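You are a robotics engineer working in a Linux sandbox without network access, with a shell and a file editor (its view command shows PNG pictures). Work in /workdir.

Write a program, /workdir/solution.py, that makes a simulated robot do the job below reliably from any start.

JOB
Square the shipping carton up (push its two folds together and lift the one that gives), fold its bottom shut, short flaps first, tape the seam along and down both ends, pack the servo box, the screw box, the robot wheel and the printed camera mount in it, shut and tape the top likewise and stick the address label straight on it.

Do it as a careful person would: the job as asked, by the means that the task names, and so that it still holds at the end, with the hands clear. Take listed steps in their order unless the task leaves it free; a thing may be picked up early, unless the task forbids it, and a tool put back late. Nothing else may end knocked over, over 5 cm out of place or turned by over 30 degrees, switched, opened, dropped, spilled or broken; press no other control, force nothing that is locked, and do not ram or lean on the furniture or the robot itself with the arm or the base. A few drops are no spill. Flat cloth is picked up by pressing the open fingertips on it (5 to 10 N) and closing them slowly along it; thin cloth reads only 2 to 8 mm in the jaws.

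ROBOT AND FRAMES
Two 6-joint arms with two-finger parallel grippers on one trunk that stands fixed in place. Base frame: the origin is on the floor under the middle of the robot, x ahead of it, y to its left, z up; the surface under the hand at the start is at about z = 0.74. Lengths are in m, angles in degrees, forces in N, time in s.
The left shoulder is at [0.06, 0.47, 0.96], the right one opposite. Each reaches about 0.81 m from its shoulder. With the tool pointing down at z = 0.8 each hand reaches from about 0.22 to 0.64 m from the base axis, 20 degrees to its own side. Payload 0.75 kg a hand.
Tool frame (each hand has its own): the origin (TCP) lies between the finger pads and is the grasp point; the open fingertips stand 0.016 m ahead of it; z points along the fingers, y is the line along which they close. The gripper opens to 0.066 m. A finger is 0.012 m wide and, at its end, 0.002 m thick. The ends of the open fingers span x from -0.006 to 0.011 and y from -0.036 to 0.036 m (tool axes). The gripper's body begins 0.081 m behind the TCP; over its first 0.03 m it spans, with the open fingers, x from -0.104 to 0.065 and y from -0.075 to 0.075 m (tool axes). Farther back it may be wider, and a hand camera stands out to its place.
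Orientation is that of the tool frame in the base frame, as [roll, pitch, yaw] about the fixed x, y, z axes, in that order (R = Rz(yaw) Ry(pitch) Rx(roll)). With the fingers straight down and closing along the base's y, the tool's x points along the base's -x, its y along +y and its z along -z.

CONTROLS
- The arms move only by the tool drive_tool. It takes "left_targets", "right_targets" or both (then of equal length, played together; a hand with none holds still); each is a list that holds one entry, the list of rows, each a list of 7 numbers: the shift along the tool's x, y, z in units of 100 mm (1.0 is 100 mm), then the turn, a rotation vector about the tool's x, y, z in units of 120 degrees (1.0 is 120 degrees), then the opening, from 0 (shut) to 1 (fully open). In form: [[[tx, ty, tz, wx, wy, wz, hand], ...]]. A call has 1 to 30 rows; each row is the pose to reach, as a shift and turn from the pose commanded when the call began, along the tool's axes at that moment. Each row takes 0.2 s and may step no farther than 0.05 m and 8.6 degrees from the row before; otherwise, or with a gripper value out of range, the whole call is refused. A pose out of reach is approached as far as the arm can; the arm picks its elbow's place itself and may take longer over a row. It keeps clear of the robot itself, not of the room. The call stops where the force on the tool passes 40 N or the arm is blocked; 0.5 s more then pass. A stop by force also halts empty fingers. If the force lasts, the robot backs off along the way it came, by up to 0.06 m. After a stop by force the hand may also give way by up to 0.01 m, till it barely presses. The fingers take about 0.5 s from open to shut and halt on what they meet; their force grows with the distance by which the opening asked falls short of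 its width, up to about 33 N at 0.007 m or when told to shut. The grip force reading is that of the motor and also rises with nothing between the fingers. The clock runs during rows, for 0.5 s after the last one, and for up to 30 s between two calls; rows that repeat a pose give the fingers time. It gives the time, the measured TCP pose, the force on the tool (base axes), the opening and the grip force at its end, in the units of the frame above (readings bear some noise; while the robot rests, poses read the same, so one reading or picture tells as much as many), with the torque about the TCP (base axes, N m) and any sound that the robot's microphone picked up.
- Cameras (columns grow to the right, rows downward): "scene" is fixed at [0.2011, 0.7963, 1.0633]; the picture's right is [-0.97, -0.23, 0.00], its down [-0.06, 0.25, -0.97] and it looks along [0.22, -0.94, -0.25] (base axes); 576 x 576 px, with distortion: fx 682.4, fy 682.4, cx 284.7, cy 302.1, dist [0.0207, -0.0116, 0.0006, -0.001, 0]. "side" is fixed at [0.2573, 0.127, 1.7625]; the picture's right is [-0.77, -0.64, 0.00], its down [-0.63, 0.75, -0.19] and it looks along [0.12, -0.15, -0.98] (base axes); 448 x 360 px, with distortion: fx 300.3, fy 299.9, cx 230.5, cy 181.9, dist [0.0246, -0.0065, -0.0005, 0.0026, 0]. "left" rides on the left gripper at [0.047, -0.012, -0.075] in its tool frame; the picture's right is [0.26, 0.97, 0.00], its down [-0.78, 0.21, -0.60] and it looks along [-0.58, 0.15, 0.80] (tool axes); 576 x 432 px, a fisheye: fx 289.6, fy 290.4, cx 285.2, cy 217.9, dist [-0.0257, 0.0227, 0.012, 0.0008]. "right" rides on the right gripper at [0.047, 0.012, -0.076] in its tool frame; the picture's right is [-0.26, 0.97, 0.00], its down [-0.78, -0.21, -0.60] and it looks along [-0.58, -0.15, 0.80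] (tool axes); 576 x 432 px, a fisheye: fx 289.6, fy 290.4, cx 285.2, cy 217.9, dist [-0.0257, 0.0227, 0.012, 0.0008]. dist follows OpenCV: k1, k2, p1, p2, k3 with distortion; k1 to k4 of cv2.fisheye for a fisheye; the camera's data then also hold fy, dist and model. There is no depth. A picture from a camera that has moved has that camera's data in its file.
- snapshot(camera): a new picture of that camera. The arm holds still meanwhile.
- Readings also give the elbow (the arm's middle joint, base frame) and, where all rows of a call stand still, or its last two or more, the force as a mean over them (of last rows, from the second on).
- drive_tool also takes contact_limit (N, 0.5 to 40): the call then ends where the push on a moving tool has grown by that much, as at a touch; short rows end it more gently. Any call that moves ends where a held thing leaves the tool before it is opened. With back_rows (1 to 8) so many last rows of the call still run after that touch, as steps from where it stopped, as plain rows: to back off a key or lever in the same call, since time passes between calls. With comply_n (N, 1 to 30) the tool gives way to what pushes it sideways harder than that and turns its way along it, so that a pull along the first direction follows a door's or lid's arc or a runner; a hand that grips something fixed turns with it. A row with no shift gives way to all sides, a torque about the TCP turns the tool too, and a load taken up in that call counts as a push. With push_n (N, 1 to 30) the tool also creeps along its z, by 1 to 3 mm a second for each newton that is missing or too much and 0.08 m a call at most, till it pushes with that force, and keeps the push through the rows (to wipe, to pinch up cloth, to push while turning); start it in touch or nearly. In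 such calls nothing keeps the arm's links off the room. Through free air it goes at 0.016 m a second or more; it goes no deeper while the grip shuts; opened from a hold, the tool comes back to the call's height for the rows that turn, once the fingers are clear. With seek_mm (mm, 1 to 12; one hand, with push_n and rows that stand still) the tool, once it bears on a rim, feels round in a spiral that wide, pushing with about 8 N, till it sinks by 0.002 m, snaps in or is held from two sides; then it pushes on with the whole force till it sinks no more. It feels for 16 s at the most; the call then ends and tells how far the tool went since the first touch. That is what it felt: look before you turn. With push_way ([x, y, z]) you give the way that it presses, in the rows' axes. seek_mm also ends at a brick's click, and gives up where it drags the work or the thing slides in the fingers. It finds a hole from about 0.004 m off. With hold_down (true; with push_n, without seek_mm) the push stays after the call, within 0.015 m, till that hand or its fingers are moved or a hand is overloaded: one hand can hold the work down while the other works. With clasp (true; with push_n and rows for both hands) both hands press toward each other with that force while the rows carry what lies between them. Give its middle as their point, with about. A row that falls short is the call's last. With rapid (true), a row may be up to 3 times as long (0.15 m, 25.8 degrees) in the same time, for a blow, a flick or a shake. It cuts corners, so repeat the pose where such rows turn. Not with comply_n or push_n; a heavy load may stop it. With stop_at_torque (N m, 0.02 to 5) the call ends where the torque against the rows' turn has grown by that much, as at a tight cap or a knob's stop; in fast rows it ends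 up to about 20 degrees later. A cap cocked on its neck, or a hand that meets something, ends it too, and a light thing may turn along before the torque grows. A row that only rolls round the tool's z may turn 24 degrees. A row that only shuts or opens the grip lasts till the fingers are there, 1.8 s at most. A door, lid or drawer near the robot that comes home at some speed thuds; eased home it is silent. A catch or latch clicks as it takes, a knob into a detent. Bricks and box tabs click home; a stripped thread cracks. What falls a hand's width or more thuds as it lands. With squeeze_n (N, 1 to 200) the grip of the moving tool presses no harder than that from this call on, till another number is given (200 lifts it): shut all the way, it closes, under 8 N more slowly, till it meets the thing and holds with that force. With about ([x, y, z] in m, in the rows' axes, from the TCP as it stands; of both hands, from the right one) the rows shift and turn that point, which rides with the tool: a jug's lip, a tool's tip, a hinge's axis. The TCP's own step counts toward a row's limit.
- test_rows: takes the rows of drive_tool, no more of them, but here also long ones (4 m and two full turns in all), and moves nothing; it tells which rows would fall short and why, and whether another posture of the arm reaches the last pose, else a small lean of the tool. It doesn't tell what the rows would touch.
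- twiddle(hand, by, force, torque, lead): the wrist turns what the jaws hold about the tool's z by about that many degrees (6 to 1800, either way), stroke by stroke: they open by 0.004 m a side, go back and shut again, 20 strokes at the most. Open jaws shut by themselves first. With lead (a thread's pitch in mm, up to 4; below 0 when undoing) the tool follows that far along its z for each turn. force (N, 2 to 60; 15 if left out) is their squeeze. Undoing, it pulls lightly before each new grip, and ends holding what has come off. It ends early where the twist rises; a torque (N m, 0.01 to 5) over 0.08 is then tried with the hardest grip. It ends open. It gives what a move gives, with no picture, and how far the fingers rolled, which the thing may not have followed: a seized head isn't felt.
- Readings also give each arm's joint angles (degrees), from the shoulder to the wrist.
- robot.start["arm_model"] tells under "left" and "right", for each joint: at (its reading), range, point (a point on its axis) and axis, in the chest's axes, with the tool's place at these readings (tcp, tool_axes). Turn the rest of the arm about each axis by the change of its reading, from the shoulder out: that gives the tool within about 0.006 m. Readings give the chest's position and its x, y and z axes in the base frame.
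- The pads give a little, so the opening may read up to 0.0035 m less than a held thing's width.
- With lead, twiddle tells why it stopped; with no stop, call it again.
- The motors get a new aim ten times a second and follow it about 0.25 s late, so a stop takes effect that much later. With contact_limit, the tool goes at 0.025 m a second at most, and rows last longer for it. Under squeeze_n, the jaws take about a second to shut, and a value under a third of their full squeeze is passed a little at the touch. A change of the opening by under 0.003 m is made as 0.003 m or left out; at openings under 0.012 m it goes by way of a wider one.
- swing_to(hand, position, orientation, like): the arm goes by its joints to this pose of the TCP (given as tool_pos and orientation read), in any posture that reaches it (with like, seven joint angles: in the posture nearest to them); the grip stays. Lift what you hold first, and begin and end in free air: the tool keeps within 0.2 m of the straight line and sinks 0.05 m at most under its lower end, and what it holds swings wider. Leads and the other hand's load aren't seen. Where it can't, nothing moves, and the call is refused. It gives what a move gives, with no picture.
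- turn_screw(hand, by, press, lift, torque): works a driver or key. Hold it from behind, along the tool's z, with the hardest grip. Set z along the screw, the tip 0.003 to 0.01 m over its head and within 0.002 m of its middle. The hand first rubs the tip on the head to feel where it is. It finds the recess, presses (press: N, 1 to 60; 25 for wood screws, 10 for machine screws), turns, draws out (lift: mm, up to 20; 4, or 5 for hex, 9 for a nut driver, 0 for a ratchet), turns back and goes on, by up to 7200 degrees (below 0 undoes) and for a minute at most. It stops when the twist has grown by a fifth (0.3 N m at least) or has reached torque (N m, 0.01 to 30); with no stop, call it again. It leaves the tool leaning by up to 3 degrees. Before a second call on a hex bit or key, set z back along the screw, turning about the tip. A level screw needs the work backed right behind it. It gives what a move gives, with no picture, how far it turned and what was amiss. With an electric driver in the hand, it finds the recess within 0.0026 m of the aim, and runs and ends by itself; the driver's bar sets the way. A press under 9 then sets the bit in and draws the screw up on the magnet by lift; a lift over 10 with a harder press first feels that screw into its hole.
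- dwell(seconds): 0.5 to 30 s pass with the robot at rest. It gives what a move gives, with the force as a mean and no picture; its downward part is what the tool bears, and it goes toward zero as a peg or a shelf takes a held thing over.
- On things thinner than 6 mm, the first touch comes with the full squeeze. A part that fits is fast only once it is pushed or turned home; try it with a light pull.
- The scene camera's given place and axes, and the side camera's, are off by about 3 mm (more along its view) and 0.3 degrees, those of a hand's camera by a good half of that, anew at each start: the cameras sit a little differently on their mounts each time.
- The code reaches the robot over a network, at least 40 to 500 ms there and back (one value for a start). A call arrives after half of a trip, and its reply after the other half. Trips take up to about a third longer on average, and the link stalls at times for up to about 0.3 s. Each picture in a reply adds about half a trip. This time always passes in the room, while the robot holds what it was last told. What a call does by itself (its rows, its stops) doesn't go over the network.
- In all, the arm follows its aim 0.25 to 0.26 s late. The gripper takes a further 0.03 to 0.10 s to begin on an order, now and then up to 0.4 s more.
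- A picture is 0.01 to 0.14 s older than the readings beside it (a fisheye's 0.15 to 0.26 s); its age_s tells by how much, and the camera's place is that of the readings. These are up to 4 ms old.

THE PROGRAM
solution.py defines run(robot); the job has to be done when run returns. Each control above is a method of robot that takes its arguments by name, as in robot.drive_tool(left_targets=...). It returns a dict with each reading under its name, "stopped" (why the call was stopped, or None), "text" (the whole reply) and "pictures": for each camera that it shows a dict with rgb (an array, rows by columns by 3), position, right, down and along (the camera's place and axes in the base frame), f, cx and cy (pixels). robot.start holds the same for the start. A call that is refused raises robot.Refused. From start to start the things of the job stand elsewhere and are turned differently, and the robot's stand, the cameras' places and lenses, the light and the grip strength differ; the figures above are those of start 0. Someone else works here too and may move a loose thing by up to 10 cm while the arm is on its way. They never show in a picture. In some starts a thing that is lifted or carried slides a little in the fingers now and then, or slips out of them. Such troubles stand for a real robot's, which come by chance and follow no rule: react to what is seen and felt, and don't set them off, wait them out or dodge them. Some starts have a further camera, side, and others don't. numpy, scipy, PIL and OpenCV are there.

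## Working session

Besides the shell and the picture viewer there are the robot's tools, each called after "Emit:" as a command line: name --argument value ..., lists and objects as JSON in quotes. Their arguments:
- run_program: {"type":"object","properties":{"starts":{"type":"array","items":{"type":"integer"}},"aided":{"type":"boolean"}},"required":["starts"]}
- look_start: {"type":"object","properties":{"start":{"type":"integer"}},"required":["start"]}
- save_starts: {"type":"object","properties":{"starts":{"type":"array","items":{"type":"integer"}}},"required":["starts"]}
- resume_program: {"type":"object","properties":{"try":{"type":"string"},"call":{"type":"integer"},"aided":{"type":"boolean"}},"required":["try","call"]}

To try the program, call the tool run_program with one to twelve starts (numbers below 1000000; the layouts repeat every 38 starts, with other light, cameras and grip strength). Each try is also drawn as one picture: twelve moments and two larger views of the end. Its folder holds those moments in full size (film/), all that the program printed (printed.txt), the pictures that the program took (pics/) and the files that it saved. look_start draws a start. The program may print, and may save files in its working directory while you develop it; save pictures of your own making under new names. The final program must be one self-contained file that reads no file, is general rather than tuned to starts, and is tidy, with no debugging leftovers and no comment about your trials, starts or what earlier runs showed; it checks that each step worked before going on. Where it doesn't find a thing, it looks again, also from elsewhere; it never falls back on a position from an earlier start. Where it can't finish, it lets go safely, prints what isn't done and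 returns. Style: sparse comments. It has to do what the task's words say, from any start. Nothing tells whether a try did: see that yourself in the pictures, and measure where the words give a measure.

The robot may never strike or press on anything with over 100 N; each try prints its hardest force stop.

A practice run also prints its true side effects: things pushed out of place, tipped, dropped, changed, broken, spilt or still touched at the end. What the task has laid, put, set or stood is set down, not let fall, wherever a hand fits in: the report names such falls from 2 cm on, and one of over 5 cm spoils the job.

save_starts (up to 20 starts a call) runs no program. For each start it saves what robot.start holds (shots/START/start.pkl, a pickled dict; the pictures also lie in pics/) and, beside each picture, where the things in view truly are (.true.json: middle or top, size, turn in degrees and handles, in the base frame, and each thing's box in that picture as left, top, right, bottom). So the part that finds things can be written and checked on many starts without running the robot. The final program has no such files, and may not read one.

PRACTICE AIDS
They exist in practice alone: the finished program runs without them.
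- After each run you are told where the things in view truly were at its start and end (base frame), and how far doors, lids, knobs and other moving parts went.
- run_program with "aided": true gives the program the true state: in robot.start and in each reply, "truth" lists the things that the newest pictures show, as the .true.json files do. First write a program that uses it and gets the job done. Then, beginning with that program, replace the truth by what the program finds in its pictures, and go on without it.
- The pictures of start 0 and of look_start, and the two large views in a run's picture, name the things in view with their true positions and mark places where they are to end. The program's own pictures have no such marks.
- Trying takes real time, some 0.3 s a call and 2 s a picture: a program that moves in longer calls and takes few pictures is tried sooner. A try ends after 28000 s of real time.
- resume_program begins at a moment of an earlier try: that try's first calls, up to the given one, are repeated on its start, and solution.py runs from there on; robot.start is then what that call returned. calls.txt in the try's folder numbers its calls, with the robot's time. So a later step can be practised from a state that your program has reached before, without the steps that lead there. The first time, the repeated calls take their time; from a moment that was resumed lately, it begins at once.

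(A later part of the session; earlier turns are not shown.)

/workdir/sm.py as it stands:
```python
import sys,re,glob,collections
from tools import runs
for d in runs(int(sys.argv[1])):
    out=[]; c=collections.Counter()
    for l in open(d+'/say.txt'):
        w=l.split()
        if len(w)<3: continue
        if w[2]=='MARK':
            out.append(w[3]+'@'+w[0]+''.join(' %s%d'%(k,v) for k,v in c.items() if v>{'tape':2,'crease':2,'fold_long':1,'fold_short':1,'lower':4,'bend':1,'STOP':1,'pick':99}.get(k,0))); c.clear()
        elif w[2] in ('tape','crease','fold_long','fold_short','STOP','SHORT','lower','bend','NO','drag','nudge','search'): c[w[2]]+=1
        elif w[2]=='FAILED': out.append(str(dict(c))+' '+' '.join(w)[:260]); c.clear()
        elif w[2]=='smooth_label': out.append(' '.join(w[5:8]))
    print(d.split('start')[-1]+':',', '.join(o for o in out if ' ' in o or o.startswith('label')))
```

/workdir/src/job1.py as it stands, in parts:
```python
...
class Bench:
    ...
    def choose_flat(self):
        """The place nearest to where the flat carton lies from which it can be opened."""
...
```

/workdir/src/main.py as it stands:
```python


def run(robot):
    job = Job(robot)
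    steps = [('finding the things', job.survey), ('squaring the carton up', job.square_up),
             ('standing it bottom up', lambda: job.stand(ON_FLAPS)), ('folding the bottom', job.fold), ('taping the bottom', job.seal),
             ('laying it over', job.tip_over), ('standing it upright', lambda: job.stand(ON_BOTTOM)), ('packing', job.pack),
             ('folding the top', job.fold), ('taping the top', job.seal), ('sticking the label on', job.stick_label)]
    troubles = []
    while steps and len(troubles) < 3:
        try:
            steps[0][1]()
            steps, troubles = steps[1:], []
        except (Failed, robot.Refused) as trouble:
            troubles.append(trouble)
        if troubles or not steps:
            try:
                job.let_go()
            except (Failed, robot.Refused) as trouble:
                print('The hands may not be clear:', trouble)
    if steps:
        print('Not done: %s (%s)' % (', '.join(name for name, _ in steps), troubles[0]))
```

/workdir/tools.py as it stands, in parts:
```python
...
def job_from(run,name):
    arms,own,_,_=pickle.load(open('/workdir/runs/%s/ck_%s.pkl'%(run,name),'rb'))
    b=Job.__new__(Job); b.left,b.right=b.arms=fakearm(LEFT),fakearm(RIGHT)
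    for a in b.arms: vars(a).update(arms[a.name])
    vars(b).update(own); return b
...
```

Emit:
run_program --starts '[0,1,2,3,4,6,7,37]' --aided true

```text
start 0: the program ran to its end; ended at 154 s after 97 calls; force stops 0; side effects: none; picture: runs/070_start0/film.png
truly, at the start (base frame, m): shipping carton middle [0.427, -0.12, 0.742], turned -117.0 degrees; servo box middle [0.292, 0.128, 0.754], turned -13.0 degrees; shipping carton inside top [0.387, -0.1, 0.818], turned -117.0 degrees; screw box middle [0.409, 0.29, 0.756], turned 156.0 degrees; robot wheel middle [0.391, 0.151, 0.751], turned 16.0 degrees; printed camera mount middle [0.401, 0.064, 0.757], turned 89.0 degrees; address label middle [0.565, 0.12, 0.815], turned -64.0 degrees; shipping carton back bottom flap middle [0.28, -0.214, 0.751], turned to 0.0 degrees (shut 90.0, open 0.0); shipping carton front bottom flap middle [0.347, -0.08, 0.742], turned to 0.0 degrees (shut 90.0, open 0.0); shipping carton left bottom flap middle [0.364, -0.055, 0.748], turned to 0.0 degrees (shut 90.0, open 0.0); shipping carton back wall middle [0.359, -0.254, 0.751], turned to 178.0 degrees (shut 90.0, open 0.0); shipping carton right bottom flap middle [0.27, -0.242, 0.744], turned to -0.0 degrees (shut 90.0, open 0.0); shipping carton left wall middle [0.44, -0.093, 0.748], turned to 2.0 degrees (shut 90.0, open 0.0); shipping carton back top flap middle [0.439, -0.294, 0.751], turned to 0.0 degrees (shut 90.0, open 0.0); shipping carton front top flap middle [0.506, -0.16, 0.742], turned to 0.0 degrees (shut 90.0, open 0.0); shipping carton left top flap middle [0.516, -0.131, 0.748], turned to 0.0 degrees (shut 90.0, open 0.0)
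truly, at the end (base frame, m): shipping carton middle [0.381, -0.107, 0.742], turned -108.0 degrees; servo box middle [0.292, 0.128, 0.754], turned -13.0 degrees; shipping carton inside top [0.338, -0.093, 0.818], turned -108.0 degrees; screw box middle [0.409, 0.29, 0.756], turned 156.0 degrees; robot wheel middle [0.319, 0.22, 0.751], turned 16.0 degrees; printed camera mount middle [0.502, 0.238, 0.757], turned 0.0 degrees; address label middle [0.565, 0.12, 0.815], turned -64.0 degrees; shipping carton left bottom flap middle [0.309, -0.052, 0.748], turned to 0.0 degrees (shut 90.0, open 0.0); shipping carton back bottom flap middle [0.25, -0.222, 0.751], turned to 0.0 degrees (shut 90.0, open 0.0); shipping carton front bottom flap middle [0.296, -0.079, 0.742], turned to 0.0 degrees (shut 90.0, open 0.0); shipping carton right bottom flap middle [0.244, -0.252, 0.744], turned to -0.0 degrees (shut 90.0, open 0.0); shipping carton back wall middle [0.334, -0.25, 0.751], turned to 178.0 degrees (shut 90.0, open 0.0); shipping carton left wall middle [0.39, -0.078, 0.748], turned to 2.0 degrees (shut 90.0, open 0.0); shipping carton back top flap middle [0.419, -0.277, 0.751], turned to 0.0 degrees (shut 90.0, open 0.0); shipping carton left top flap middle [0.471, -0.105, 0.748], turned to 0.0 degrees (shut 90.0, open 0.0); shipping carton front top flap middle [0.465, -0.135, 0.742], turned to 0.0 degrees (shut 90.0, open 0.0)
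truly, parts that move: shipping carton back bottom flap turns from 90 (shut) to 0 (open) degrees: 0 at the start, 0 to 0 on the way, 0 at the end; shipping carton front bottom flap turns from 90 (shut) to 0 (open) degrees: 0 at the start, 0 to 0 on the way, 0 at the end; shipping carton left bottom flap turns from 90 (shut) to 0 (open) degrees: 0 at the start, 0 to 0 on the way, 0 at the end; shipping carton back wall turns from 90 (shut) to 0 (open) degrees: 178 at the start, 178 to 178 on the way, 178 at the end; shipping carton right bottom flap turns from 90 (shut) to 0 (open) degrees: -0 at the start, -0 to -0 on the way, -0 at the end; shipping carton left wall turns from 90 (shut) to 0 (open) degrees: 2 at the start, 2 to 2 on the way, 2 at the end; shipping carton back top flap turns from 90 (shut) to 0 (open) degrees: 0 at the start, 0 to 0 on the way, 0 at the end; shipping carton front top flap turns from 90 (shut) to 0 (open) degrees: 0 at the start, 0 to 0 on the way, 0 at the end
FAILED Failed('the flat carton could not be brought within reach')

start 1: the program ran to its end; ended at 1218 s after 803 calls; force stops 0; side effects: none; picture: runs/070_start1/film.png
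truly, at the start (base frame, m): shipping carton middle [0.392, -0.043, 0.742], turned -77.0 degrees; servo box middle [0.318, 0.176, 0.754], turned -115.0 degrees; shipping carton inside top [0.349, -0.053, 0.818], turned -77.0 degrees; screw box middle [0.414, 0.184, 0.756], turned -37.0 degrees; robot wheel middle [0.418, 0.288, 0.751], turned 68.0 degrees; printed camera mount middle [0.33, 0.297, 0.757], turned 37.0 degrees; address label middle [0.592, 0.253, 0.815], turned -87.0 degrees; shipping carton left bottom flap middle [0.303, -0.032, 0.748], turned to 0.0 degrees (shut 90.0, open 0.0); shipping carton front bottom flap middle [0.305, -0.062, 0.742], turned to 0.0 degrees (shut 90.0, open 0.0); shipping carton left wall middle [0.385, -0.013, 0.748], turned to 2.0 degrees (shut 90.0, open 0.0); shipping carton back bottom flap middle [0.339, -0.208, 0.751], turned to 0.0 degrees (shut 90.0, open 0.0); shipping carton back wall middle [0.425, -0.189, 0.751], turned to 178.0 degrees (shut 90.0, open 0.0); shipping carton right bottom flap middle [0.349, -0.237, 0.744], turned to -0.0 degrees (shut 90.0, open 0.0); shipping carton left top flap middle [0.468, 0.005, 0.748], turned to 0.0 degrees (shut 90.0, open 0.0); shipping carton front top flap middle [0.479, -0.023, 0.742], turned to 0.0 degrees (shut 90.0, open 0.0); shipping carton back top flap middle [0.512, -0.169, 0.751], turned to 0.0 degrees (shut 90.0, open 0.0)
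truly, at the end (base frame, m): shipping carton middle [0.45, -0.145, 0.792], turned -102.0 degrees; servo box middle [0.333, -0.158, 0.761], turned -101.0 degrees; shipping carton inside top [0.375, -0.129, 0.748], turned -102.0 degrees; screw box middle [0.411, -0.148, 0.762], turned -103.0 degrees; robot wheel middle [0.419, -0.09, 0.758], turned 123.0 degrees; printed camera mount middle [0.35, -0.083, 0.765], turned 171.0 degrees; address label middle [0.345, -0.117, 0.845], turned 160.0 degrees; shipping carton left top flap middle [0.388, -0.059, 0.839], turned to 90.0 degrees (shut 90.0, open 0.0); shipping carton back top flap middle [0.338, -0.115, 0.843], turned to 90.2 degrees (shut 90.0, open 0.0); shipping carton right top flap middle [0.362, -0.194, 0.839], turned to 90.0 degrees (shut 90.0, open 0.0); shipping carton front top flap middle [0.412, -0.137, 0.843], turned to 90.3 degrees (shut 90.0, open 0.0); shipping carton right wall middle [0.353, -0.231, 0.792], turned to 92.1 degrees (shut 90.0, open 0.0); shipping carton left wall middle [0.397, -0.022, 0.792], turned to 92.1 degrees (shut 90.0, open 0.0); shipping carton back wall middle [0.301, -0.108, 0.792], turned to 87.9 degrees (shut 90.0, open 0.0); shipping carton left bottom flap middle [0.388, -0.059, 0.745], turned to 89.7 degrees (shut 90.0, open 0.0); shipping carton back bottom flap middle [0.338, -0.115, 0.742], turned to 90.0 degrees (shut 90.0, open 0.0)
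truly, parts that move: shipping carton left bottom flap turns from 90 (shut) to 0 (open) degrees: 0 at the start, 0 to 155.5 on the way, 89.7 at the end; shipping carton front bottom flap turns from 90 (shut) to 0 (open) degrees: 0 at the start, -3.1 to 90.3 on the way, 90 at the end; shipping carton left wall turns from 90 (shut) to 0 (open) degrees: 2 at the start, 2 to 135 on the way, 92.1 at the end; shipping carton back bottom flap turns from 90 (shut) to 0 (open) degrees: 0 at the start, -10.8 to 90.3 on the way, 90 at the end; shipping carton back wall turns from 90 (shut) to 0 (open) degrees: 178 at the start, 45 to 178 on the way, 87.9 at the end; shipping carton right bottom flap turns from 90 (shut) to 0 (open) degrees: -0 at the start, -0 to 153.9 on the way, 89.7 at the end; shipping carton left top flap turns from 90 (shut) to 0 (open) degrees: 0 at the start, 0 to 150.2 on the way, 90 at the end; shipping carton front top flap turns from 90 (shut) to 0 (open) degrees: 0 at the start, -74.5 to 90.3 on the way, 90.3 at the end
FAILED Failed('the label does not lie straight')

start 2: the program ran to its end; ended at 1652 s after 967 calls; force stops 0; side effects: none; picture: runs/070_start2/film.png
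truly, at the start (base frame, m): shipping carton middle [0.465, -0.222, 0.742], turned -112.0 degrees; servo box middle [0.324, 0.038, 0.754], turned -155.0 degrees; shipping carton inside top [0.424, -0.205, 0.818], turned -112.0 degrees; screw box middle [0.334, 0.222, 0.756], turned 131.0 degrees; robot wheel middle [0.425, 0.042, 0.751], turned 156.0 degrees; printed camera mount middle [0.423, 0.128, 0.757], turned 142.0 degrees; address label middle [0.527, 0.044, 0.815], turned -96.0 degrees; shipping carton left bottom flap middle [0.398, -0.162, 0.748], turned to 0.0 degrees (shut 90.0, open 0.0); shipping carton front bottom flap middle [0.383, -0.188, 0.742], turned to 0.0 degrees (shut 90.0, open 0.0); label feeder middle [0.553, 0.041, 0.777], turned -96.0 degrees; shipping carton left wall middle [0.476, -0.194, 0.748], turned to 2.0 degrees (shut 90.0, open 0.0); shipping carton back bottom flap middle [0.327, -0.327, 0.751], turned to 0.0 degrees (shut 90.0, open 0.0); shipping carton back wall middle [0.409, -0.361, 0.751], turned to 178.0 degrees (shut 90.0, open 0.0); shipping carton right bottom flap middle [0.319, -0.357, 0.744], turned to -0.0 degrees (shut 90.0, open 0.0); shipping carton left top flap middle [0.555, -0.225, 0.748], turned to 0.0 degrees (shut 90.0, open 0.0); shipping carton front top flap middle [0.548, -0.255, 0.742], turned to 0.0 degrees (shut 90.0, open 0.0)
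truly, at the end (base frame, m): shipping carton middle [0.455, -0.144, 0.792], turned -94.0 degrees; servo box middle [0.342, -0.162, 0.76], turned 89.0 degrees; screw box middle [0.412, -0.161, 0.762], turned 85.0 degrees; robot wheel middle [0.412, -0.103, 0.758], turned -130.0 degrees; printed camera mount middle [0.343, -0.113, 0.764], turned 179.0 degrees; address label middle [0.346, -0.141, 0.845], turned 176.0 degrees; shipping carton right top flap middle [0.372, -0.21, 0.839], turned to 90.2 degrees (shut 90.0, open 0.0); shipping carton right wall middle [0.37, -0.248, 0.792], turned to 87.5 degrees (shut 90.0, open 0.0); shipping carton back top flap middle [0.339, -0.142, 0.843], turned to 90.2 degrees (shut 90.0, open 0.0); shipping carton front top flap middle [0.417, -0.141, 0.843], turned to 90.2 degrees (shut 90.0, open 0.0); shipping carton back wall middle [0.301, -0.139, 0.792], turned to 92.5 degrees (shut 90.0, open 0.0); shipping carton left top flap middle [0.384, -0.073, 0.839], turned to 89.9 degrees (shut 90.0, open 0.0); shipping carton back bottom flap middle [0.339, -0.142, 0.742], turned to 90.0 degrees (shut 90.0, open 0.0); shipping carton front bottom flap middle [0.417, -0.141, 0.742], turned to 90.0 degrees (shut 90.0, open 0.0); red tape gun middle [0.526, -0.555, 0.769], turned 18.0 degrees; shipping carton left wall middle [0.385, -0.035, 0.792], turned to 87.5 degrees (shut 90.0, open 0.0)
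truly, parts that move: shipping carton left bottom flap turns from 90 (shut) to 0 (open) degrees: 0 at the start, 0 to 154.6 on the way, 89.7 at the end; shipping carton front bottom flap turns from 90 (shut) to 0 (open) degrees: 0 at the start, 0 to 90.3 on the way, 90 at the end; shipping carton left wall turns from 90 (shut) to 0 (open) degrees: 2 at the start, 2 to 135 on the way, 87.5 at the end; shipping carton back bottom flap turns from 90 (shut) to 0 (open) degrees: 0 at the start, -10.7 to 90.3 on the way, 90 at the end; shipping carton back wall turns from 90 (shut) to 0 (open) degrees: 178 at the start, 45 to 178 on the way, 92.5 at the end; shipping carton right bottom flap turns from 90 (shut) to 0 (open) degrees: -0 at the start, -0 to 156.7 on the way, 89.7 at the end; shipping carton left top flap turns from 90 (shut) to 0 (open) degrees: 0 at the start, 0 to 149.3 on the way, 89.9 at the end; shipping carton front top flap turns from 90 (shut) to 0 (open) degrees: 0 at the start, -68.8 to 90.3 on the way, 90.2 at the end

start 3: the program ran to its end; ended at 394 s after 238 calls; force stops 2, the hardest at 52 N; side effects: none; picture: runs/070_start3/film.png
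truly, at the start (base frame, m): servo box middle [0.302, 0.055, 0.754], turned -160.0 degrees; shipping carton inside top [0.415, -0.084, 0.818], turned -109.0 degrees; screw box middle [0.322, 0.291, 0.756], turned -98.0 degrees; robot wheel middle [0.372, 0.178, 0.751], turned -68.0 degrees; printed camera mount middle [0.438, 0.083, 0.757], turned 93.0 degrees; address label middle [0.496, 0.291, 0.815], turned -86.0 degrees; shipping carton front bottom flap middle [0.373, -0.069, 0.742], turned to 0.0 degrees (shut 90.0, open 0.0); shipping carton left bottom flap middle [0.387, -0.042, 0.748], turned to 0.0 degrees (shut 90.0, open 0.0); shipping carton back bottom flap middle [0.324, -0.211, 0.751], turned to 0.0 degrees (shut 90.0, open 0.0); shipping carton right bottom flap middle [0.318, -0.24, 0.744], turned to -0.0 degrees (shut 90.0, open 0.0); shipping carton left wall middle [0.467, -0.07, 0.748], turned to 2.0 degrees (shut 90.0, open 0.0); shipping carton back wall middle [0.408, -0.24, 0.751], turned to 178.0 degrees (shut 90.0, open 0.0); shipping carton right wall middle [0.398, -0.268, 0.744], turned to 2.0 degrees (shut 90.0, open 0.0); shipping carton left top flap middle [0.547, -0.098, 0.748], turned to 0.0 degrees (shut 90.0, open 0.0); shipping carton front top flap middle [0.541, -0.128, 0.742], turned to 0.0 degrees (shut 90.0, open 0.0); shipping carton back top flap middle [0.492, -0.269, 0.751], turned to -0.0 degrees (shut 90.0, open 0.0)
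truly, at the end (base frame, m): shipping carton middle [0.289, -0.18, 0.866], turned -78.0 degrees; servo box middle [0.275, 0.181, 0.754], turned -180.0 degrees; shipping carton inside top [0.364, -0.164, 0.911], turned -78.0 degrees; screw box middle [0.322, 0.291, 0.756], turned -98.0 degrees; robot wheel middle [0.372, 0.178, 0.751], turned -68.0 degrees; printed camera mount middle [0.373, 0.383, 0.757], turned 0.0 degrees; address label middle [0.496, 0.291, 0.815], turned -86.0 degrees; shipping carton left bottom flap middle [0.338, -0.034, 0.94], turned to -46.4 degrees (shut 90.0, open 0.0); shipping carton front bottom flap middle [0.288, -0.18, 0.955], turned to -1.4 degrees (shut 90.0, open 0.0); shipping carton right bottom flap middle [0.38, -0.233, 0.91], turned to 95.0 degrees (shut 90.0, open 0.0); shipping carton back bottom flap middle [0.441, -0.152, 0.955], turned to -1.4 degrees (shut 90.0, open 0.0); shipping carton left wall middle [0.342, -0.061, 0.866], turned to 88.3 degrees (shut 90.0, open 0.0); shipping carton right wall middle [0.387, -0.27, 0.866], turned to 88.3 degrees (shut 90.0, open 0.0); shipping carton back wall middle [0.44, -0.152, 0.866], turned to 91.7 degrees (shut 90.0, open 0.0); shipping carton left top flap middle [0.342, -0.061, 0.782], turned to 0.0 degrees (shut 90.0, open 0.0); shipping carton front top flap middle [0.29, -0.18, 0.778], turned to 1.2 degrees (shut 90.0, open 0.0)
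truly, parts that move: shipping carton front bottom flap turns from 90 (shut) to 0 (open) degrees: 0 at the start, -2.7 to 0.2 on the way, -1.4 at the end; shipping carton left bottom flap turns from 90 (shut) to 0 (open) degrees: 0 at the start, -81.3 to 28.8 on the way, -46.4 at the end; shipping carton back bottom flap turns from 90 (shut) to 0 (open) degrees: 0 at the start, -8.5 to 1 on the way, -1.4 at the end; shipping carton right bottom flap turns from 90 (shut) to 0 (open) degrees: -0 at the start, -0 to 162.6 on the way, 95 at the end; shipping carton left wall turns from 90 (shut) to 0 (open) degrees: 2 at the start, 2 to 135 on the way, 88.3 at the end; shipping carton back wall turns from 90 (shut) to 0 (open) degrees: 178 at the start, 45 to 178 on the way, 91.7 at the end; shipping carton right wall turns from 90 (shut) to 0 (open) degrees: 2 at the start, 2 to 135 on the way, 88.3 at the end; shipping carton left top flap turns from 90 (shut) to 0 (open) degrees: 0 at the start, 0 to 0 on the way, 0 at the end
FAILED Failed('the short flaps do not stay down')

start 4: the program ran to its end; ended at 1237 s after 868 calls; force stops 1, the hardest at 40 N; side effects: none; picture: runs/070_start4/film.png
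truly, at the start (base frame, m): shipping carton middle [0.43, 0.004, 0.742], turned -92.0 degrees; servo box middle [0.339, 0.165, 0.754], turned 2.0 degrees; shipping carton inside top [0.385, 0.005, 0.818], turned -92.0 degrees; screw box middle [0.375, 0.351, 0.756], turned 37.0 degrees; robot wheel middle [0.436, 0.258, 0.751], turned -33.0 degrees; printed camera mount middle [0.287, 0.364, 0.757], turned -155.0 degrees; address label middle [0.565, 0.264, 0.815], turned -121.0 degrees; shipping carton left bottom flap middle [0.346, 0.036, 0.748], turned to 0.0 degrees (shut 90.0, open 0.0); shipping carton front bottom flap middle [0.341, 0.006, 0.742], turned to 0.0 degrees (shut 90.0, open 0.0); label feeder middle [0.587, 0.25, 0.777], turned -121.0 degrees; shipping carton back bottom flap middle [0.337, -0.143, 0.751], turned to 0.0 degrees (shut 90.0, open 0.0); shipping carton left wall middle [0.431, 0.034, 0.748], turned to 2.0 degrees (shut 90.0, open 0.0); shipping carton right bottom flap middle [0.34, -0.174, 0.744], turned to -0.0 degrees (shut 90.0, open 0.0); shipping carton back wall middle [0.425, -0.146, 0.751], turned to 178.0 degrees (shut 90.0, open 0.0); shipping carton right wall middle [0.424, -0.176, 0.744], turned to 2.0 degrees (shut 90.0, open 0.0); shipping carton left top flap middle [0.516, 0.031, 0.748], turned to 0.0 degrees (shut 90.0, open 0.0)
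truly, at the end (base frame, m): shipping carton middle [0.431, -0.15, 0.792], turned -93.0 degrees; servo box middle [0.316, -0.158, 0.76], turned -98.0 degrees; shipping carton inside top [0.354, -0.145, 0.748], turned -93.0 degrees; screw box middle [0.391, -0.164, 0.762], turned 85.0 degrees; robot wheel middle [0.392, -0.102, 0.758], turned 114.0 degrees; printed camera mount middle [0.323, -0.102, 0.765], turned -5.0 degrees; address label middle [0.323, -0.142, 0.845], turned 177.0 degrees; shipping carton right top flap middle [0.352, -0.211, 0.839], turned to 90.0 degrees (shut 90.0, open 0.0); shipping carton right wall middle [0.348, -0.249, 0.792], turned to 92.2 degrees (shut 90.0, open 0.0); shipping carton back top flap middle [0.316, -0.137, 0.843], turned to 90.2 degrees (shut 90.0, open 0.0); shipping carton front top flap middle [0.393, -0.148, 0.843], turned to 90.2 degrees (shut 90.0, open 0.0); red tape gun middle [0.462, -0.364, 0.769], turned 16.0 degrees; shipping carton back wall middle [0.278, -0.135, 0.792], turned to 87.8 degrees (shut 90.0, open 0.0); shipping carton left top flap middle [0.357, -0.074, 0.839], turned to 89.9 degrees (shut 90.0, open 0.0); shipping carton back bottom flap middle [0.316, -0.137, 0.742], turned to 90.0 degrees (shut 90.0, open 0.0); shipping carton front bottom flap middle [0.393, -0.148, 0.742], turned to 90.0 degrees (shut 90.0, open 0.0)
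truly, parts that move: shipping carton left bottom flap turns from 90 (shut) to 0 (open) degrees: 0 at the start, 0 to 152.7 on the way, 89.7 at the end; shipping carton front bottom flap turns from 90 (shut) to 0 (open) degrees: 0 at the start, -4.5 to 90.4 on the way, 90 at the end; shipping carton back bottom flap turns from 90 (shut) to 0 (open) degrees: 0 at the start, -8.8 to 90.4 on the way, 90 at the end; shipping carton left wall turns from 90 (shut) to 0 (open) degrees: 2 at the start, 2 to 135 on the way, 92.2 at the end; shipping carton right bottom flap turns from 90 (shut) to 0 (open) degrees: -0 at the start, -0 to 154.7 on the way, 89.7 at the end; shipping carton back wall turns from 90 (shut) to 0 (open) degrees: 178 at the start, 45 to 178 on the way, 87.8 at the end; shipping carton right wall turns from 90 (shut) to 0 (open) degrees: 2 at the start, 2 to 135 on the way, 92.2 at the end; shipping carton left top flap turns from 90 (shut) to 0 (open) degrees: 0 at the start, -0.9 to 150.2 on the way, 89.9 at the end

start 6: the program ran to its end; ended at 1425 s after 954 calls; force stops 2, the hardest at 46 N; side effects: none; picture: runs/070_start6/film.png
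truly, at the start (base frame, m): shipping carton middle [0.455, -0.089, 0.742], turned -97.0 degrees; servo box middle [0.33, 0.134, 0.754], turned 110.0 degrees; shipping carton inside top [0.411, -0.083, 0.818], turned -97.0 degrees; screw box middle [0.418, 0.093, 0.756], turned -174.0 degrees; robot wheel middle [0.502, 0.194, 0.751], turned 94.0 degrees; printed camera mount middle [0.439, 0.312, 0.757], turned 21.0 degrees; address label middle [0.617, 0.147, 0.815], turned -77.0 degrees; shipping carton left bottom flap middle [0.374, -0.049, 0.748], turned to 0.0 degrees (shut 90.0, open 0.0); shipping carton front bottom flap middle [0.367, -0.078, 0.742], turned to 0.0 degrees (shut 90.0, open 0.0); shipping carton left wall middle [0.459, -0.059, 0.748], turned to 2.0 degrees (shut 90.0, open 0.0); shipping carton back bottom flap middle [0.349, -0.227, 0.751], turned to 0.0 degrees (shut 90.0, open 0.0); shipping carton back wall middle [0.438, -0.237, 0.751], turned to 178.0 degrees (shut 90.0, open 0.0); shipping carton right bottom flap middle [0.35, -0.257, 0.744], turned to -0.0 degrees (shut 90.0, open 0.0); shipping carton left top flap middle [0.543, -0.069, 0.748], turned to 0.0 degrees (shut 90.0, open 0.0); shipping carton front top flap middle [0.543, -0.099, 0.742], turned to 0.0 degrees (shut 90.0, open 0.0); shipping carton back top flap middle [0.526, -0.248, 0.751], turned to 0.0 degrees (shut 90.0, open 0.0)
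truly, at the end (base frame, m): shipping carton middle [0.449, -0.137, 0.792], turned -99.0 degrees; servo box middle [0.336, -0.151, 0.761], turned 81.0 degrees; shipping carton inside top [0.373, -0.125, 0.748], turned -99.0 degrees; screw box middle [0.406, -0.149, 0.762], turned -100.0 degrees; robot wheel middle [0.413, -0.084, 0.758], turned 69.0 degrees; printed camera mount middle [0.339, -0.1, 0.763], turned -10.0 degrees; address label middle [0.345, -0.12, 0.845], turned 172.0 degrees; shipping carton right top flap middle [0.364, -0.191, 0.839], turned to 90.0 degrees (shut 90.0, open 0.0); shipping carton right wall middle [0.356, -0.228, 0.792], turned to 91.7 degrees (shut 90.0, open 0.0); shipping carton back top flap middle [0.335, -0.115, 0.843], turned to 90.2 degrees (shut 90.0, open 0.0); shipping carton front top flap middle [0.411, -0.131, 0.843], turned to 90.3 degrees (shut 90.0, open 0.0); shipping carton back wall middle [0.298, -0.109, 0.792], turned to 88.3 degrees (shut 90.0, open 0.0); shipping carton left top flap middle [0.383, -0.055, 0.839], turned to 90.0 degrees (shut 90.0, open 0.0); shipping carton back bottom flap middle [0.335, -0.115, 0.742], turned to 90.0 degrees (shut 90.0, open 0.0); red tape gun middle [0.524, -0.48, 0.769], turned -5.0 degrees; shipping carton front bottom flap middle [0.411, -0.131, 0.742], turned to 90.0 degrees (shut 90.0, open 0.0)
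truly, parts that move: shipping carton left bottom flap turns from 90 (shut) to 0 (open) degrees: 0 at the start, 0 to 161.1 on the way, 89.7 at the end; shipping carton front bottom flap turns from 90 (shut) to 0 (open) degrees: 0 at the start, -1.6 to 90.4 on the way, 90 at the end; shipping carton left wall turns from 90 (shut) to 0 (open) degrees: 2 at the start, 2 to 135 on the way, 91.7 at the end; shipping carton back bottom flap turns from 90 (shut) to 0 (open) degrees: 0 at the start, -8.3 to 90.4 on the way, 90 at the end; shipping carton back wall turns from 90 (shut) to 0 (open) degrees: 178 at the start, 45 to 178 on the way, 88.3 at the end; shipping carton right bottom flap turns from 90 (shut) to 0 (open) degrees: -0 at the start, -0 to 157.2 on the way, 89.7 at the end; shipping carton left top flap turns from 90 (shut) to 0 (open) degrees: 0 at the start, 0 to 153.3 on the way, 90 at the end; shipping carton front top flap turns from 90 (shut) to 0 (open) degrees: 0 at the start, -81.9 to 90.3 on the way, 90.3 at the end

start 7: the program ran to its end; ended at 298 s after 140 calls; force stops 1, the hardest at 40 N; side effects: none; picture: runs/070_start7/film.png
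truly, at the start (base frame, m): shipping carton middle [0.399, -0.147, 0.742], turned -68.0 degrees; servo box middle [0.302, 0.04, 0.754], turned 161.0 degrees; shipping carton inside top [0.357, -0.164, 0.818], turned -68.0 degrees; screw box middle [0.402, 0.144, 0.756], turned -20.0 degrees; robot wheel middle [0.409, 0.03, 0.751], turned 21.0 degrees; printed camera mount middle [0.565, 0.007, 0.757], turned -36.0 degrees; address label middle [0.559, 0.131, 0.815], turned -65.0 degrees; shipping carton left bottom flap middle [0.309, -0.151, 0.748], turned to 0.0 degrees (shut 90.0, open 0.0); shipping carton front bottom flap middle [0.316, -0.181, 0.742], turned to 0.0 degrees (shut 90.0, open 0.0); shipping carton back bottom flap middle [0.372, -0.32, 0.751], turned to 0.0 degrees (shut 90.0, open 0.0); shipping carton left wall middle [0.387, -0.119, 0.748], turned to 2.0 degrees (shut 90.0, open 0.0); shipping carton back wall middle [0.455, -0.287, 0.751], turned to 178.0 degrees (shut 90.0, open 0.0); shipping carton right bottom flap middle [0.387, -0.346, 0.744], turned to -0.0 degrees (shut 90.0, open 0.0); shipping carton left top flap middle [0.466, -0.088, 0.748], turned to 0.0 degrees (shut 90.0, open 0.0); label feeder middle [0.582, 0.142, 0.777], turned -65.0 degrees; shipping carton front top flap middle [0.481, -0.114, 0.742], turned to 0.0 degrees (shut 90.0, open 0.0)
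truly, at the end (base frame, m): shipping carton middle [0.324, -0.131, 0.742], turned -80.0 degrees; servo box middle [0.277, 0.18, 0.754], turned 0.0 degrees; shipping carton inside top [0.28, -0.138, 0.818], turned -80.0 degrees; screw box middle [0.414, 0.205, 0.756], turned -180.0 degrees; robot wheel middle [0.519, 0.265, 0.751], turned -23.0 degrees; printed camera mount middle [0.484, 0.111, 0.757], turned -86.0 degrees; address label middle [0.529, 0.165, 0.815], turned -92.0 degrees; shipping carton back bottom flap middle [0.263, -0.294, 0.751], turned to 0.0 degrees (shut 90.0, open 0.0); shipping carton left wall middle [0.319, -0.101, 0.748], turned to 2.0 degrees (shut 90.0, open 0.0); shipping carton right bottom flap middle [0.272, -0.323, 0.744], turned to -0.0 degrees (shut 90.0, open 0.0); shipping carton left bottom flap middle [0.235, -0.116, 0.748], turned to 0.0 degrees (shut 90.0, open 0.0); shipping carton back wall middle [0.35, -0.278, 0.751], turned to 178.0 degrees (shut 90.0, open 0.0); shipping carton front bottom flap middle [0.237, -0.146, 0.742], turned to 0.0 degrees (shut 90.0, open 0.0); shipping carton left top flap middle [0.403, -0.086, 0.748], turned to 0.0 degrees (shut 90.0, open 0.0); shipping carton right wall middle [0.355, -0.308, 0.744], turned to 2.0 degrees (shut 90.0, open 0.0); shipping carton front top flap middle [0.412, -0.115, 0.742], turned to 0.0 degrees (shut 90.0, open 0.0)
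truly, parts that move: shipping carton left bottom flap turns from 90 (shut) to 0 (open) degrees: 0 at the start, 0 to 0 on the way, 0 at the end; shipping carton front bottom flap turns from 90 (shut) to 0 (open) degrees: 0 at the start, 0 to 0 on the way, 0 at the end; shipping carton back bottom flap turns from 90 (shut) to 0 (open) degrees: 0 at the start, 0 to 0 on the way, 0 at the end; shipping carton left wall turns from 90 (shut) to 0 (open) degrees: 2 at the start, 2 to 2 on the way, 2 at the end; shipping carton back wall turns from 90 (shut) to 0 (open) degrees: 178 at the start, 178 to 178 on the way, 178 at the end; shipping carton right bottom flap turns from 90 (shut) to 0 (open) degrees: -0 at the start, -0 to -0 on the way, -0 at the end; shipping carton left top flap turns from 90 (shut) to 0 (open) degrees: 0 at the start, 0 to 0 on the way, 0 at the end; shipping carton front top flap turns from 90 (shut) to 0 (open) degrees: 0 at the start, 0 to 0 on the way, 0 at the end
FAILED Failed('the flat carton could not be brought within reach')

start 37: the program ran to its end; ended at 204 s after 116 calls; force stops 0; side effects: none; picture: runs/070_start37/film.png
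truly, at the start (base frame, m): shipping carton middle [0.357, -0.115, 0.742], turned -5.0 degrees; servo box middle [0.377, 0.258, 0.754], turned -72.0 degrees; shipping carton inside top [0.354, -0.159, 0.818], turned -5.0 degrees; screw box middle [0.447, 0.077, 0.756], turned -142.0 degrees; robot wheel middle [0.323, 0.144, 0.751], turned 136.0 degrees; printed camera mount middle [0.493, 0.268, 0.757], turned -96.0 degrees; address label middle [0.552, 0.118, 0.815], turned -73.0 degrees; shipping carton left bottom flap middle [0.32, -0.197, 0.748], turned to 0.0 degrees (shut 90.0, open 0.0); shipping carton front bottom flap middle [0.35, -0.203, 0.742], turned to 0.0 degrees (shut 90.0, open 0.0); shipping carton left wall middle [0.327, -0.112, 0.748], turned to 2.0 degrees (shut 90.0, open 0.0); shipping carton back bottom flap middle [0.5, -0.215, 0.751], turned to 0.0 degrees (shut 90.0, open 0.0); shipping carton back wall middle [0.507, -0.127, 0.751], turned to 178.0 degrees (shut 90.0, open 0.0); red tape gun middle [0.429, -0.371, 0.769], turned 10.0 degrees; shipping carton left top flap middle [0.334, -0.028, 0.748], turned to 0.0 degrees (shut 90.0, open 0.0); shipping carton right bottom flap middle [0.53, -0.214, 0.744], turned to -0.0 degrees (shut 90.0, open 0.0); shipping carton front top flap middle [0.364, -0.026, 0.742], turned to 0.0 degrees (shut 90.0, open 0.0)
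truly, at the end (base frame, m): shipping carton middle [0.309, -0.028, 0.742], turned -50.0 degrees; servo box middle [0.372, 0.306, 0.754], turned -180.0 degrees; shipping carton inside top [0.275, -0.057, 0.818], turned -50.0 degrees; screw box middle [0.456, 0.162, 0.756], turned -140.0 degrees; robot wheel middle [0.272, 0.265, 0.751], turned 137.0 degrees; printed camera mount middle [0.493, 0.268, 0.757], turned -96.0 degrees; address label middle [0.552, 0.118, 0.815], turned -73.0 degrees; shipping carton left wall middle [0.289, -0.005, 0.748], turned to 2.0 degrees (shut 90.0, open 0.0); shipping carton back bottom flap middle [0.338, -0.2, 0.751], turned to 0.5 degrees (shut 90.0, open 0.0); shipping carton left top flap middle [0.354, 0.05, 0.748], turned to 0.0 degrees (shut 90.0, open 0.0); shipping carton left bottom flap middle [0.224, -0.06, 0.748], turned to 0.0 degrees (shut 90.0, open 0.0); shipping carton right bottom flap middle [0.361, -0.221, 0.744], turned to -0.1 degrees (shut 90.0, open 0.0); shipping carton front top flap middle [0.376, 0.029, 0.742], turned to 0.0 degrees (shut 90.0, open 0.0); shipping carton front bottom flap middle [0.241, -0.086, 0.742], turned to 0.0 degrees (shut 90.0, open 0.0); shipping carton back wall middle [0.406, -0.143, 0.751], turned to 178.0 degrees (shut 90.0, open 0.0); shipping carton right wall middle [0.425, -0.166, 0.744], turned to 2.0 degrees (shut 90.0, open 0.0)
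truly, parts that move: shipping carton left bottom flap turns from 90 (shut) to 0 (open) degrees: 0 at the start, 0 to 0 on the way, 0 at the end; shipping carton front bottom flap turns from 90 (shut) to 0 (open) degrees: 0 at the start, 0 to 0 on the way, 0 at the end; shipping carton left wall turns from 90 (shut) to 0 (open) degrees: 2 at the start, 2 to 2 on the way, 2 at the end; shipping carton back bottom flap turns from 90 (shut) to 0 (open) degrees: 0 at the start, 0 to 0.5 on the way, 0.5 at the end; shipping carton back wall turns from 90 (shut) to 0 (open) degrees: 178 at the start, 178 to 178 on the way, 178 at the end; shipping carton left top flap turns from 90 (shut) to 0 (open) degrees: 0 at the start, 0 to 0 on the way, 0 at the end; shipping carton right bottom flap turns from 90 (shut) to 0 (open) degrees: -0 at the start, -0.1 to -0 on the way, -0.1 at the end; shipping carton front top flap turns from 90 (shut) to 0 (open) degrees: 0 at the start, 0 to 0 on the way, 0 at the end
FAILED Failed('the flat carton could not be brought within reach')
```

```bash
cd /workdir
python3 sm.py 70
```

```text
0: {'drag': 6} 154 #97 FAILED Failed('the flat carton could not be brought within reach')
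1: folded2@889 crease3, -6,-32,2 yaw -8, {} 1217 #803 FAILED Failed('the label does not lie straight')
2: square@313 drag6 STOP8 bend2, folded@457 STOP2 crease3, packed@1158 search1 nudge1, folded2@1279 crease3, 5,-32,2 yaw 0, label@1645
3: square@190 drag4, {'STOP': 3, 'fold_short': 5, 'crease': 1} 394 #238 FAILED Failed('the short flaps do not stay down')
4: square@106 drag1, folded@246 crease4, packed@833 STOP2 search1, folded2@939 crease3, -2,-31,2 yaw 0, label@1232
6: square@154 drag1 bend2, packed@1016 lower6 STOP2 search2, folded2@1105 STOP2, -1,-28,2 yaw 1, label@1420
7: {'search': 3, 'nudge': 3, 'STOP': 1, 'drag': 6} 297 #140 FAILED Failed('the flat carton could not be brought within reach')
37: {'drag': 6} 203 #116 FAILED Failed('the flat carton could not be brought within reach')
```

```bash
cd /workdir
for s in 0 7 37; do echo == $s; grep -E "fit|STOP|nudge" runs/070_start$s/say.txt | awk '{print $2,$3,$4}' | uniq -f1 | tr '\n' ';' | sed 's/ fit//g'; done; python3 - <<'E'
from tools import *
for s in (0,7,37):
    b=job_from('070_start%d'%s,'survey'); print(b.flat,b.choose_flat(),b.front)
E
```

```text
== 0
#40 427,-117,-117;#47 389,-110,-113;#50 390,-110,-113;#57 382,-107,-110;#67 382,-106,-110;#77 381,-106,-109;#87 381,-105,-109;#97 380,-105,-108;== 7
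#63 nudge ;#74 STOP stopped;#79 nudge ;#83 398,-150,-69;#90 353,-133,-73;#93 354,-133,-72;#100 329,-132,-76;#103 330,-131,-76;#110 323,-135,-78;#120 324,-135,-79;#123 323,-135,-79;#130 325,-136,-79;#140 322,-133,-80;== 37
#59 364,-119,-5;#66 310,-52,-23;#69 310,-51,-23;#76 305,-38,-35;#79 306,-37,-35;#86 310,-35,-40;#89 312,-34,-41;#96 314,-33,-45;#99 316,-32,-45;#106 317,-34,-48;#109 318,-33,-48;#116 317,-32,-50;[   0.4266   -0.1179 -116.8572] [  0.36   -0.105 -95.   ] 0.22999999999999998
[  0.397   -0.1499 -68.265 ] [  0.36   -0.135 -90.   ] 0.22499999999999998
[ 0.3644 -0.1183 -5.2781] [  0.36  -0.03 -85.  ] 0.235
```

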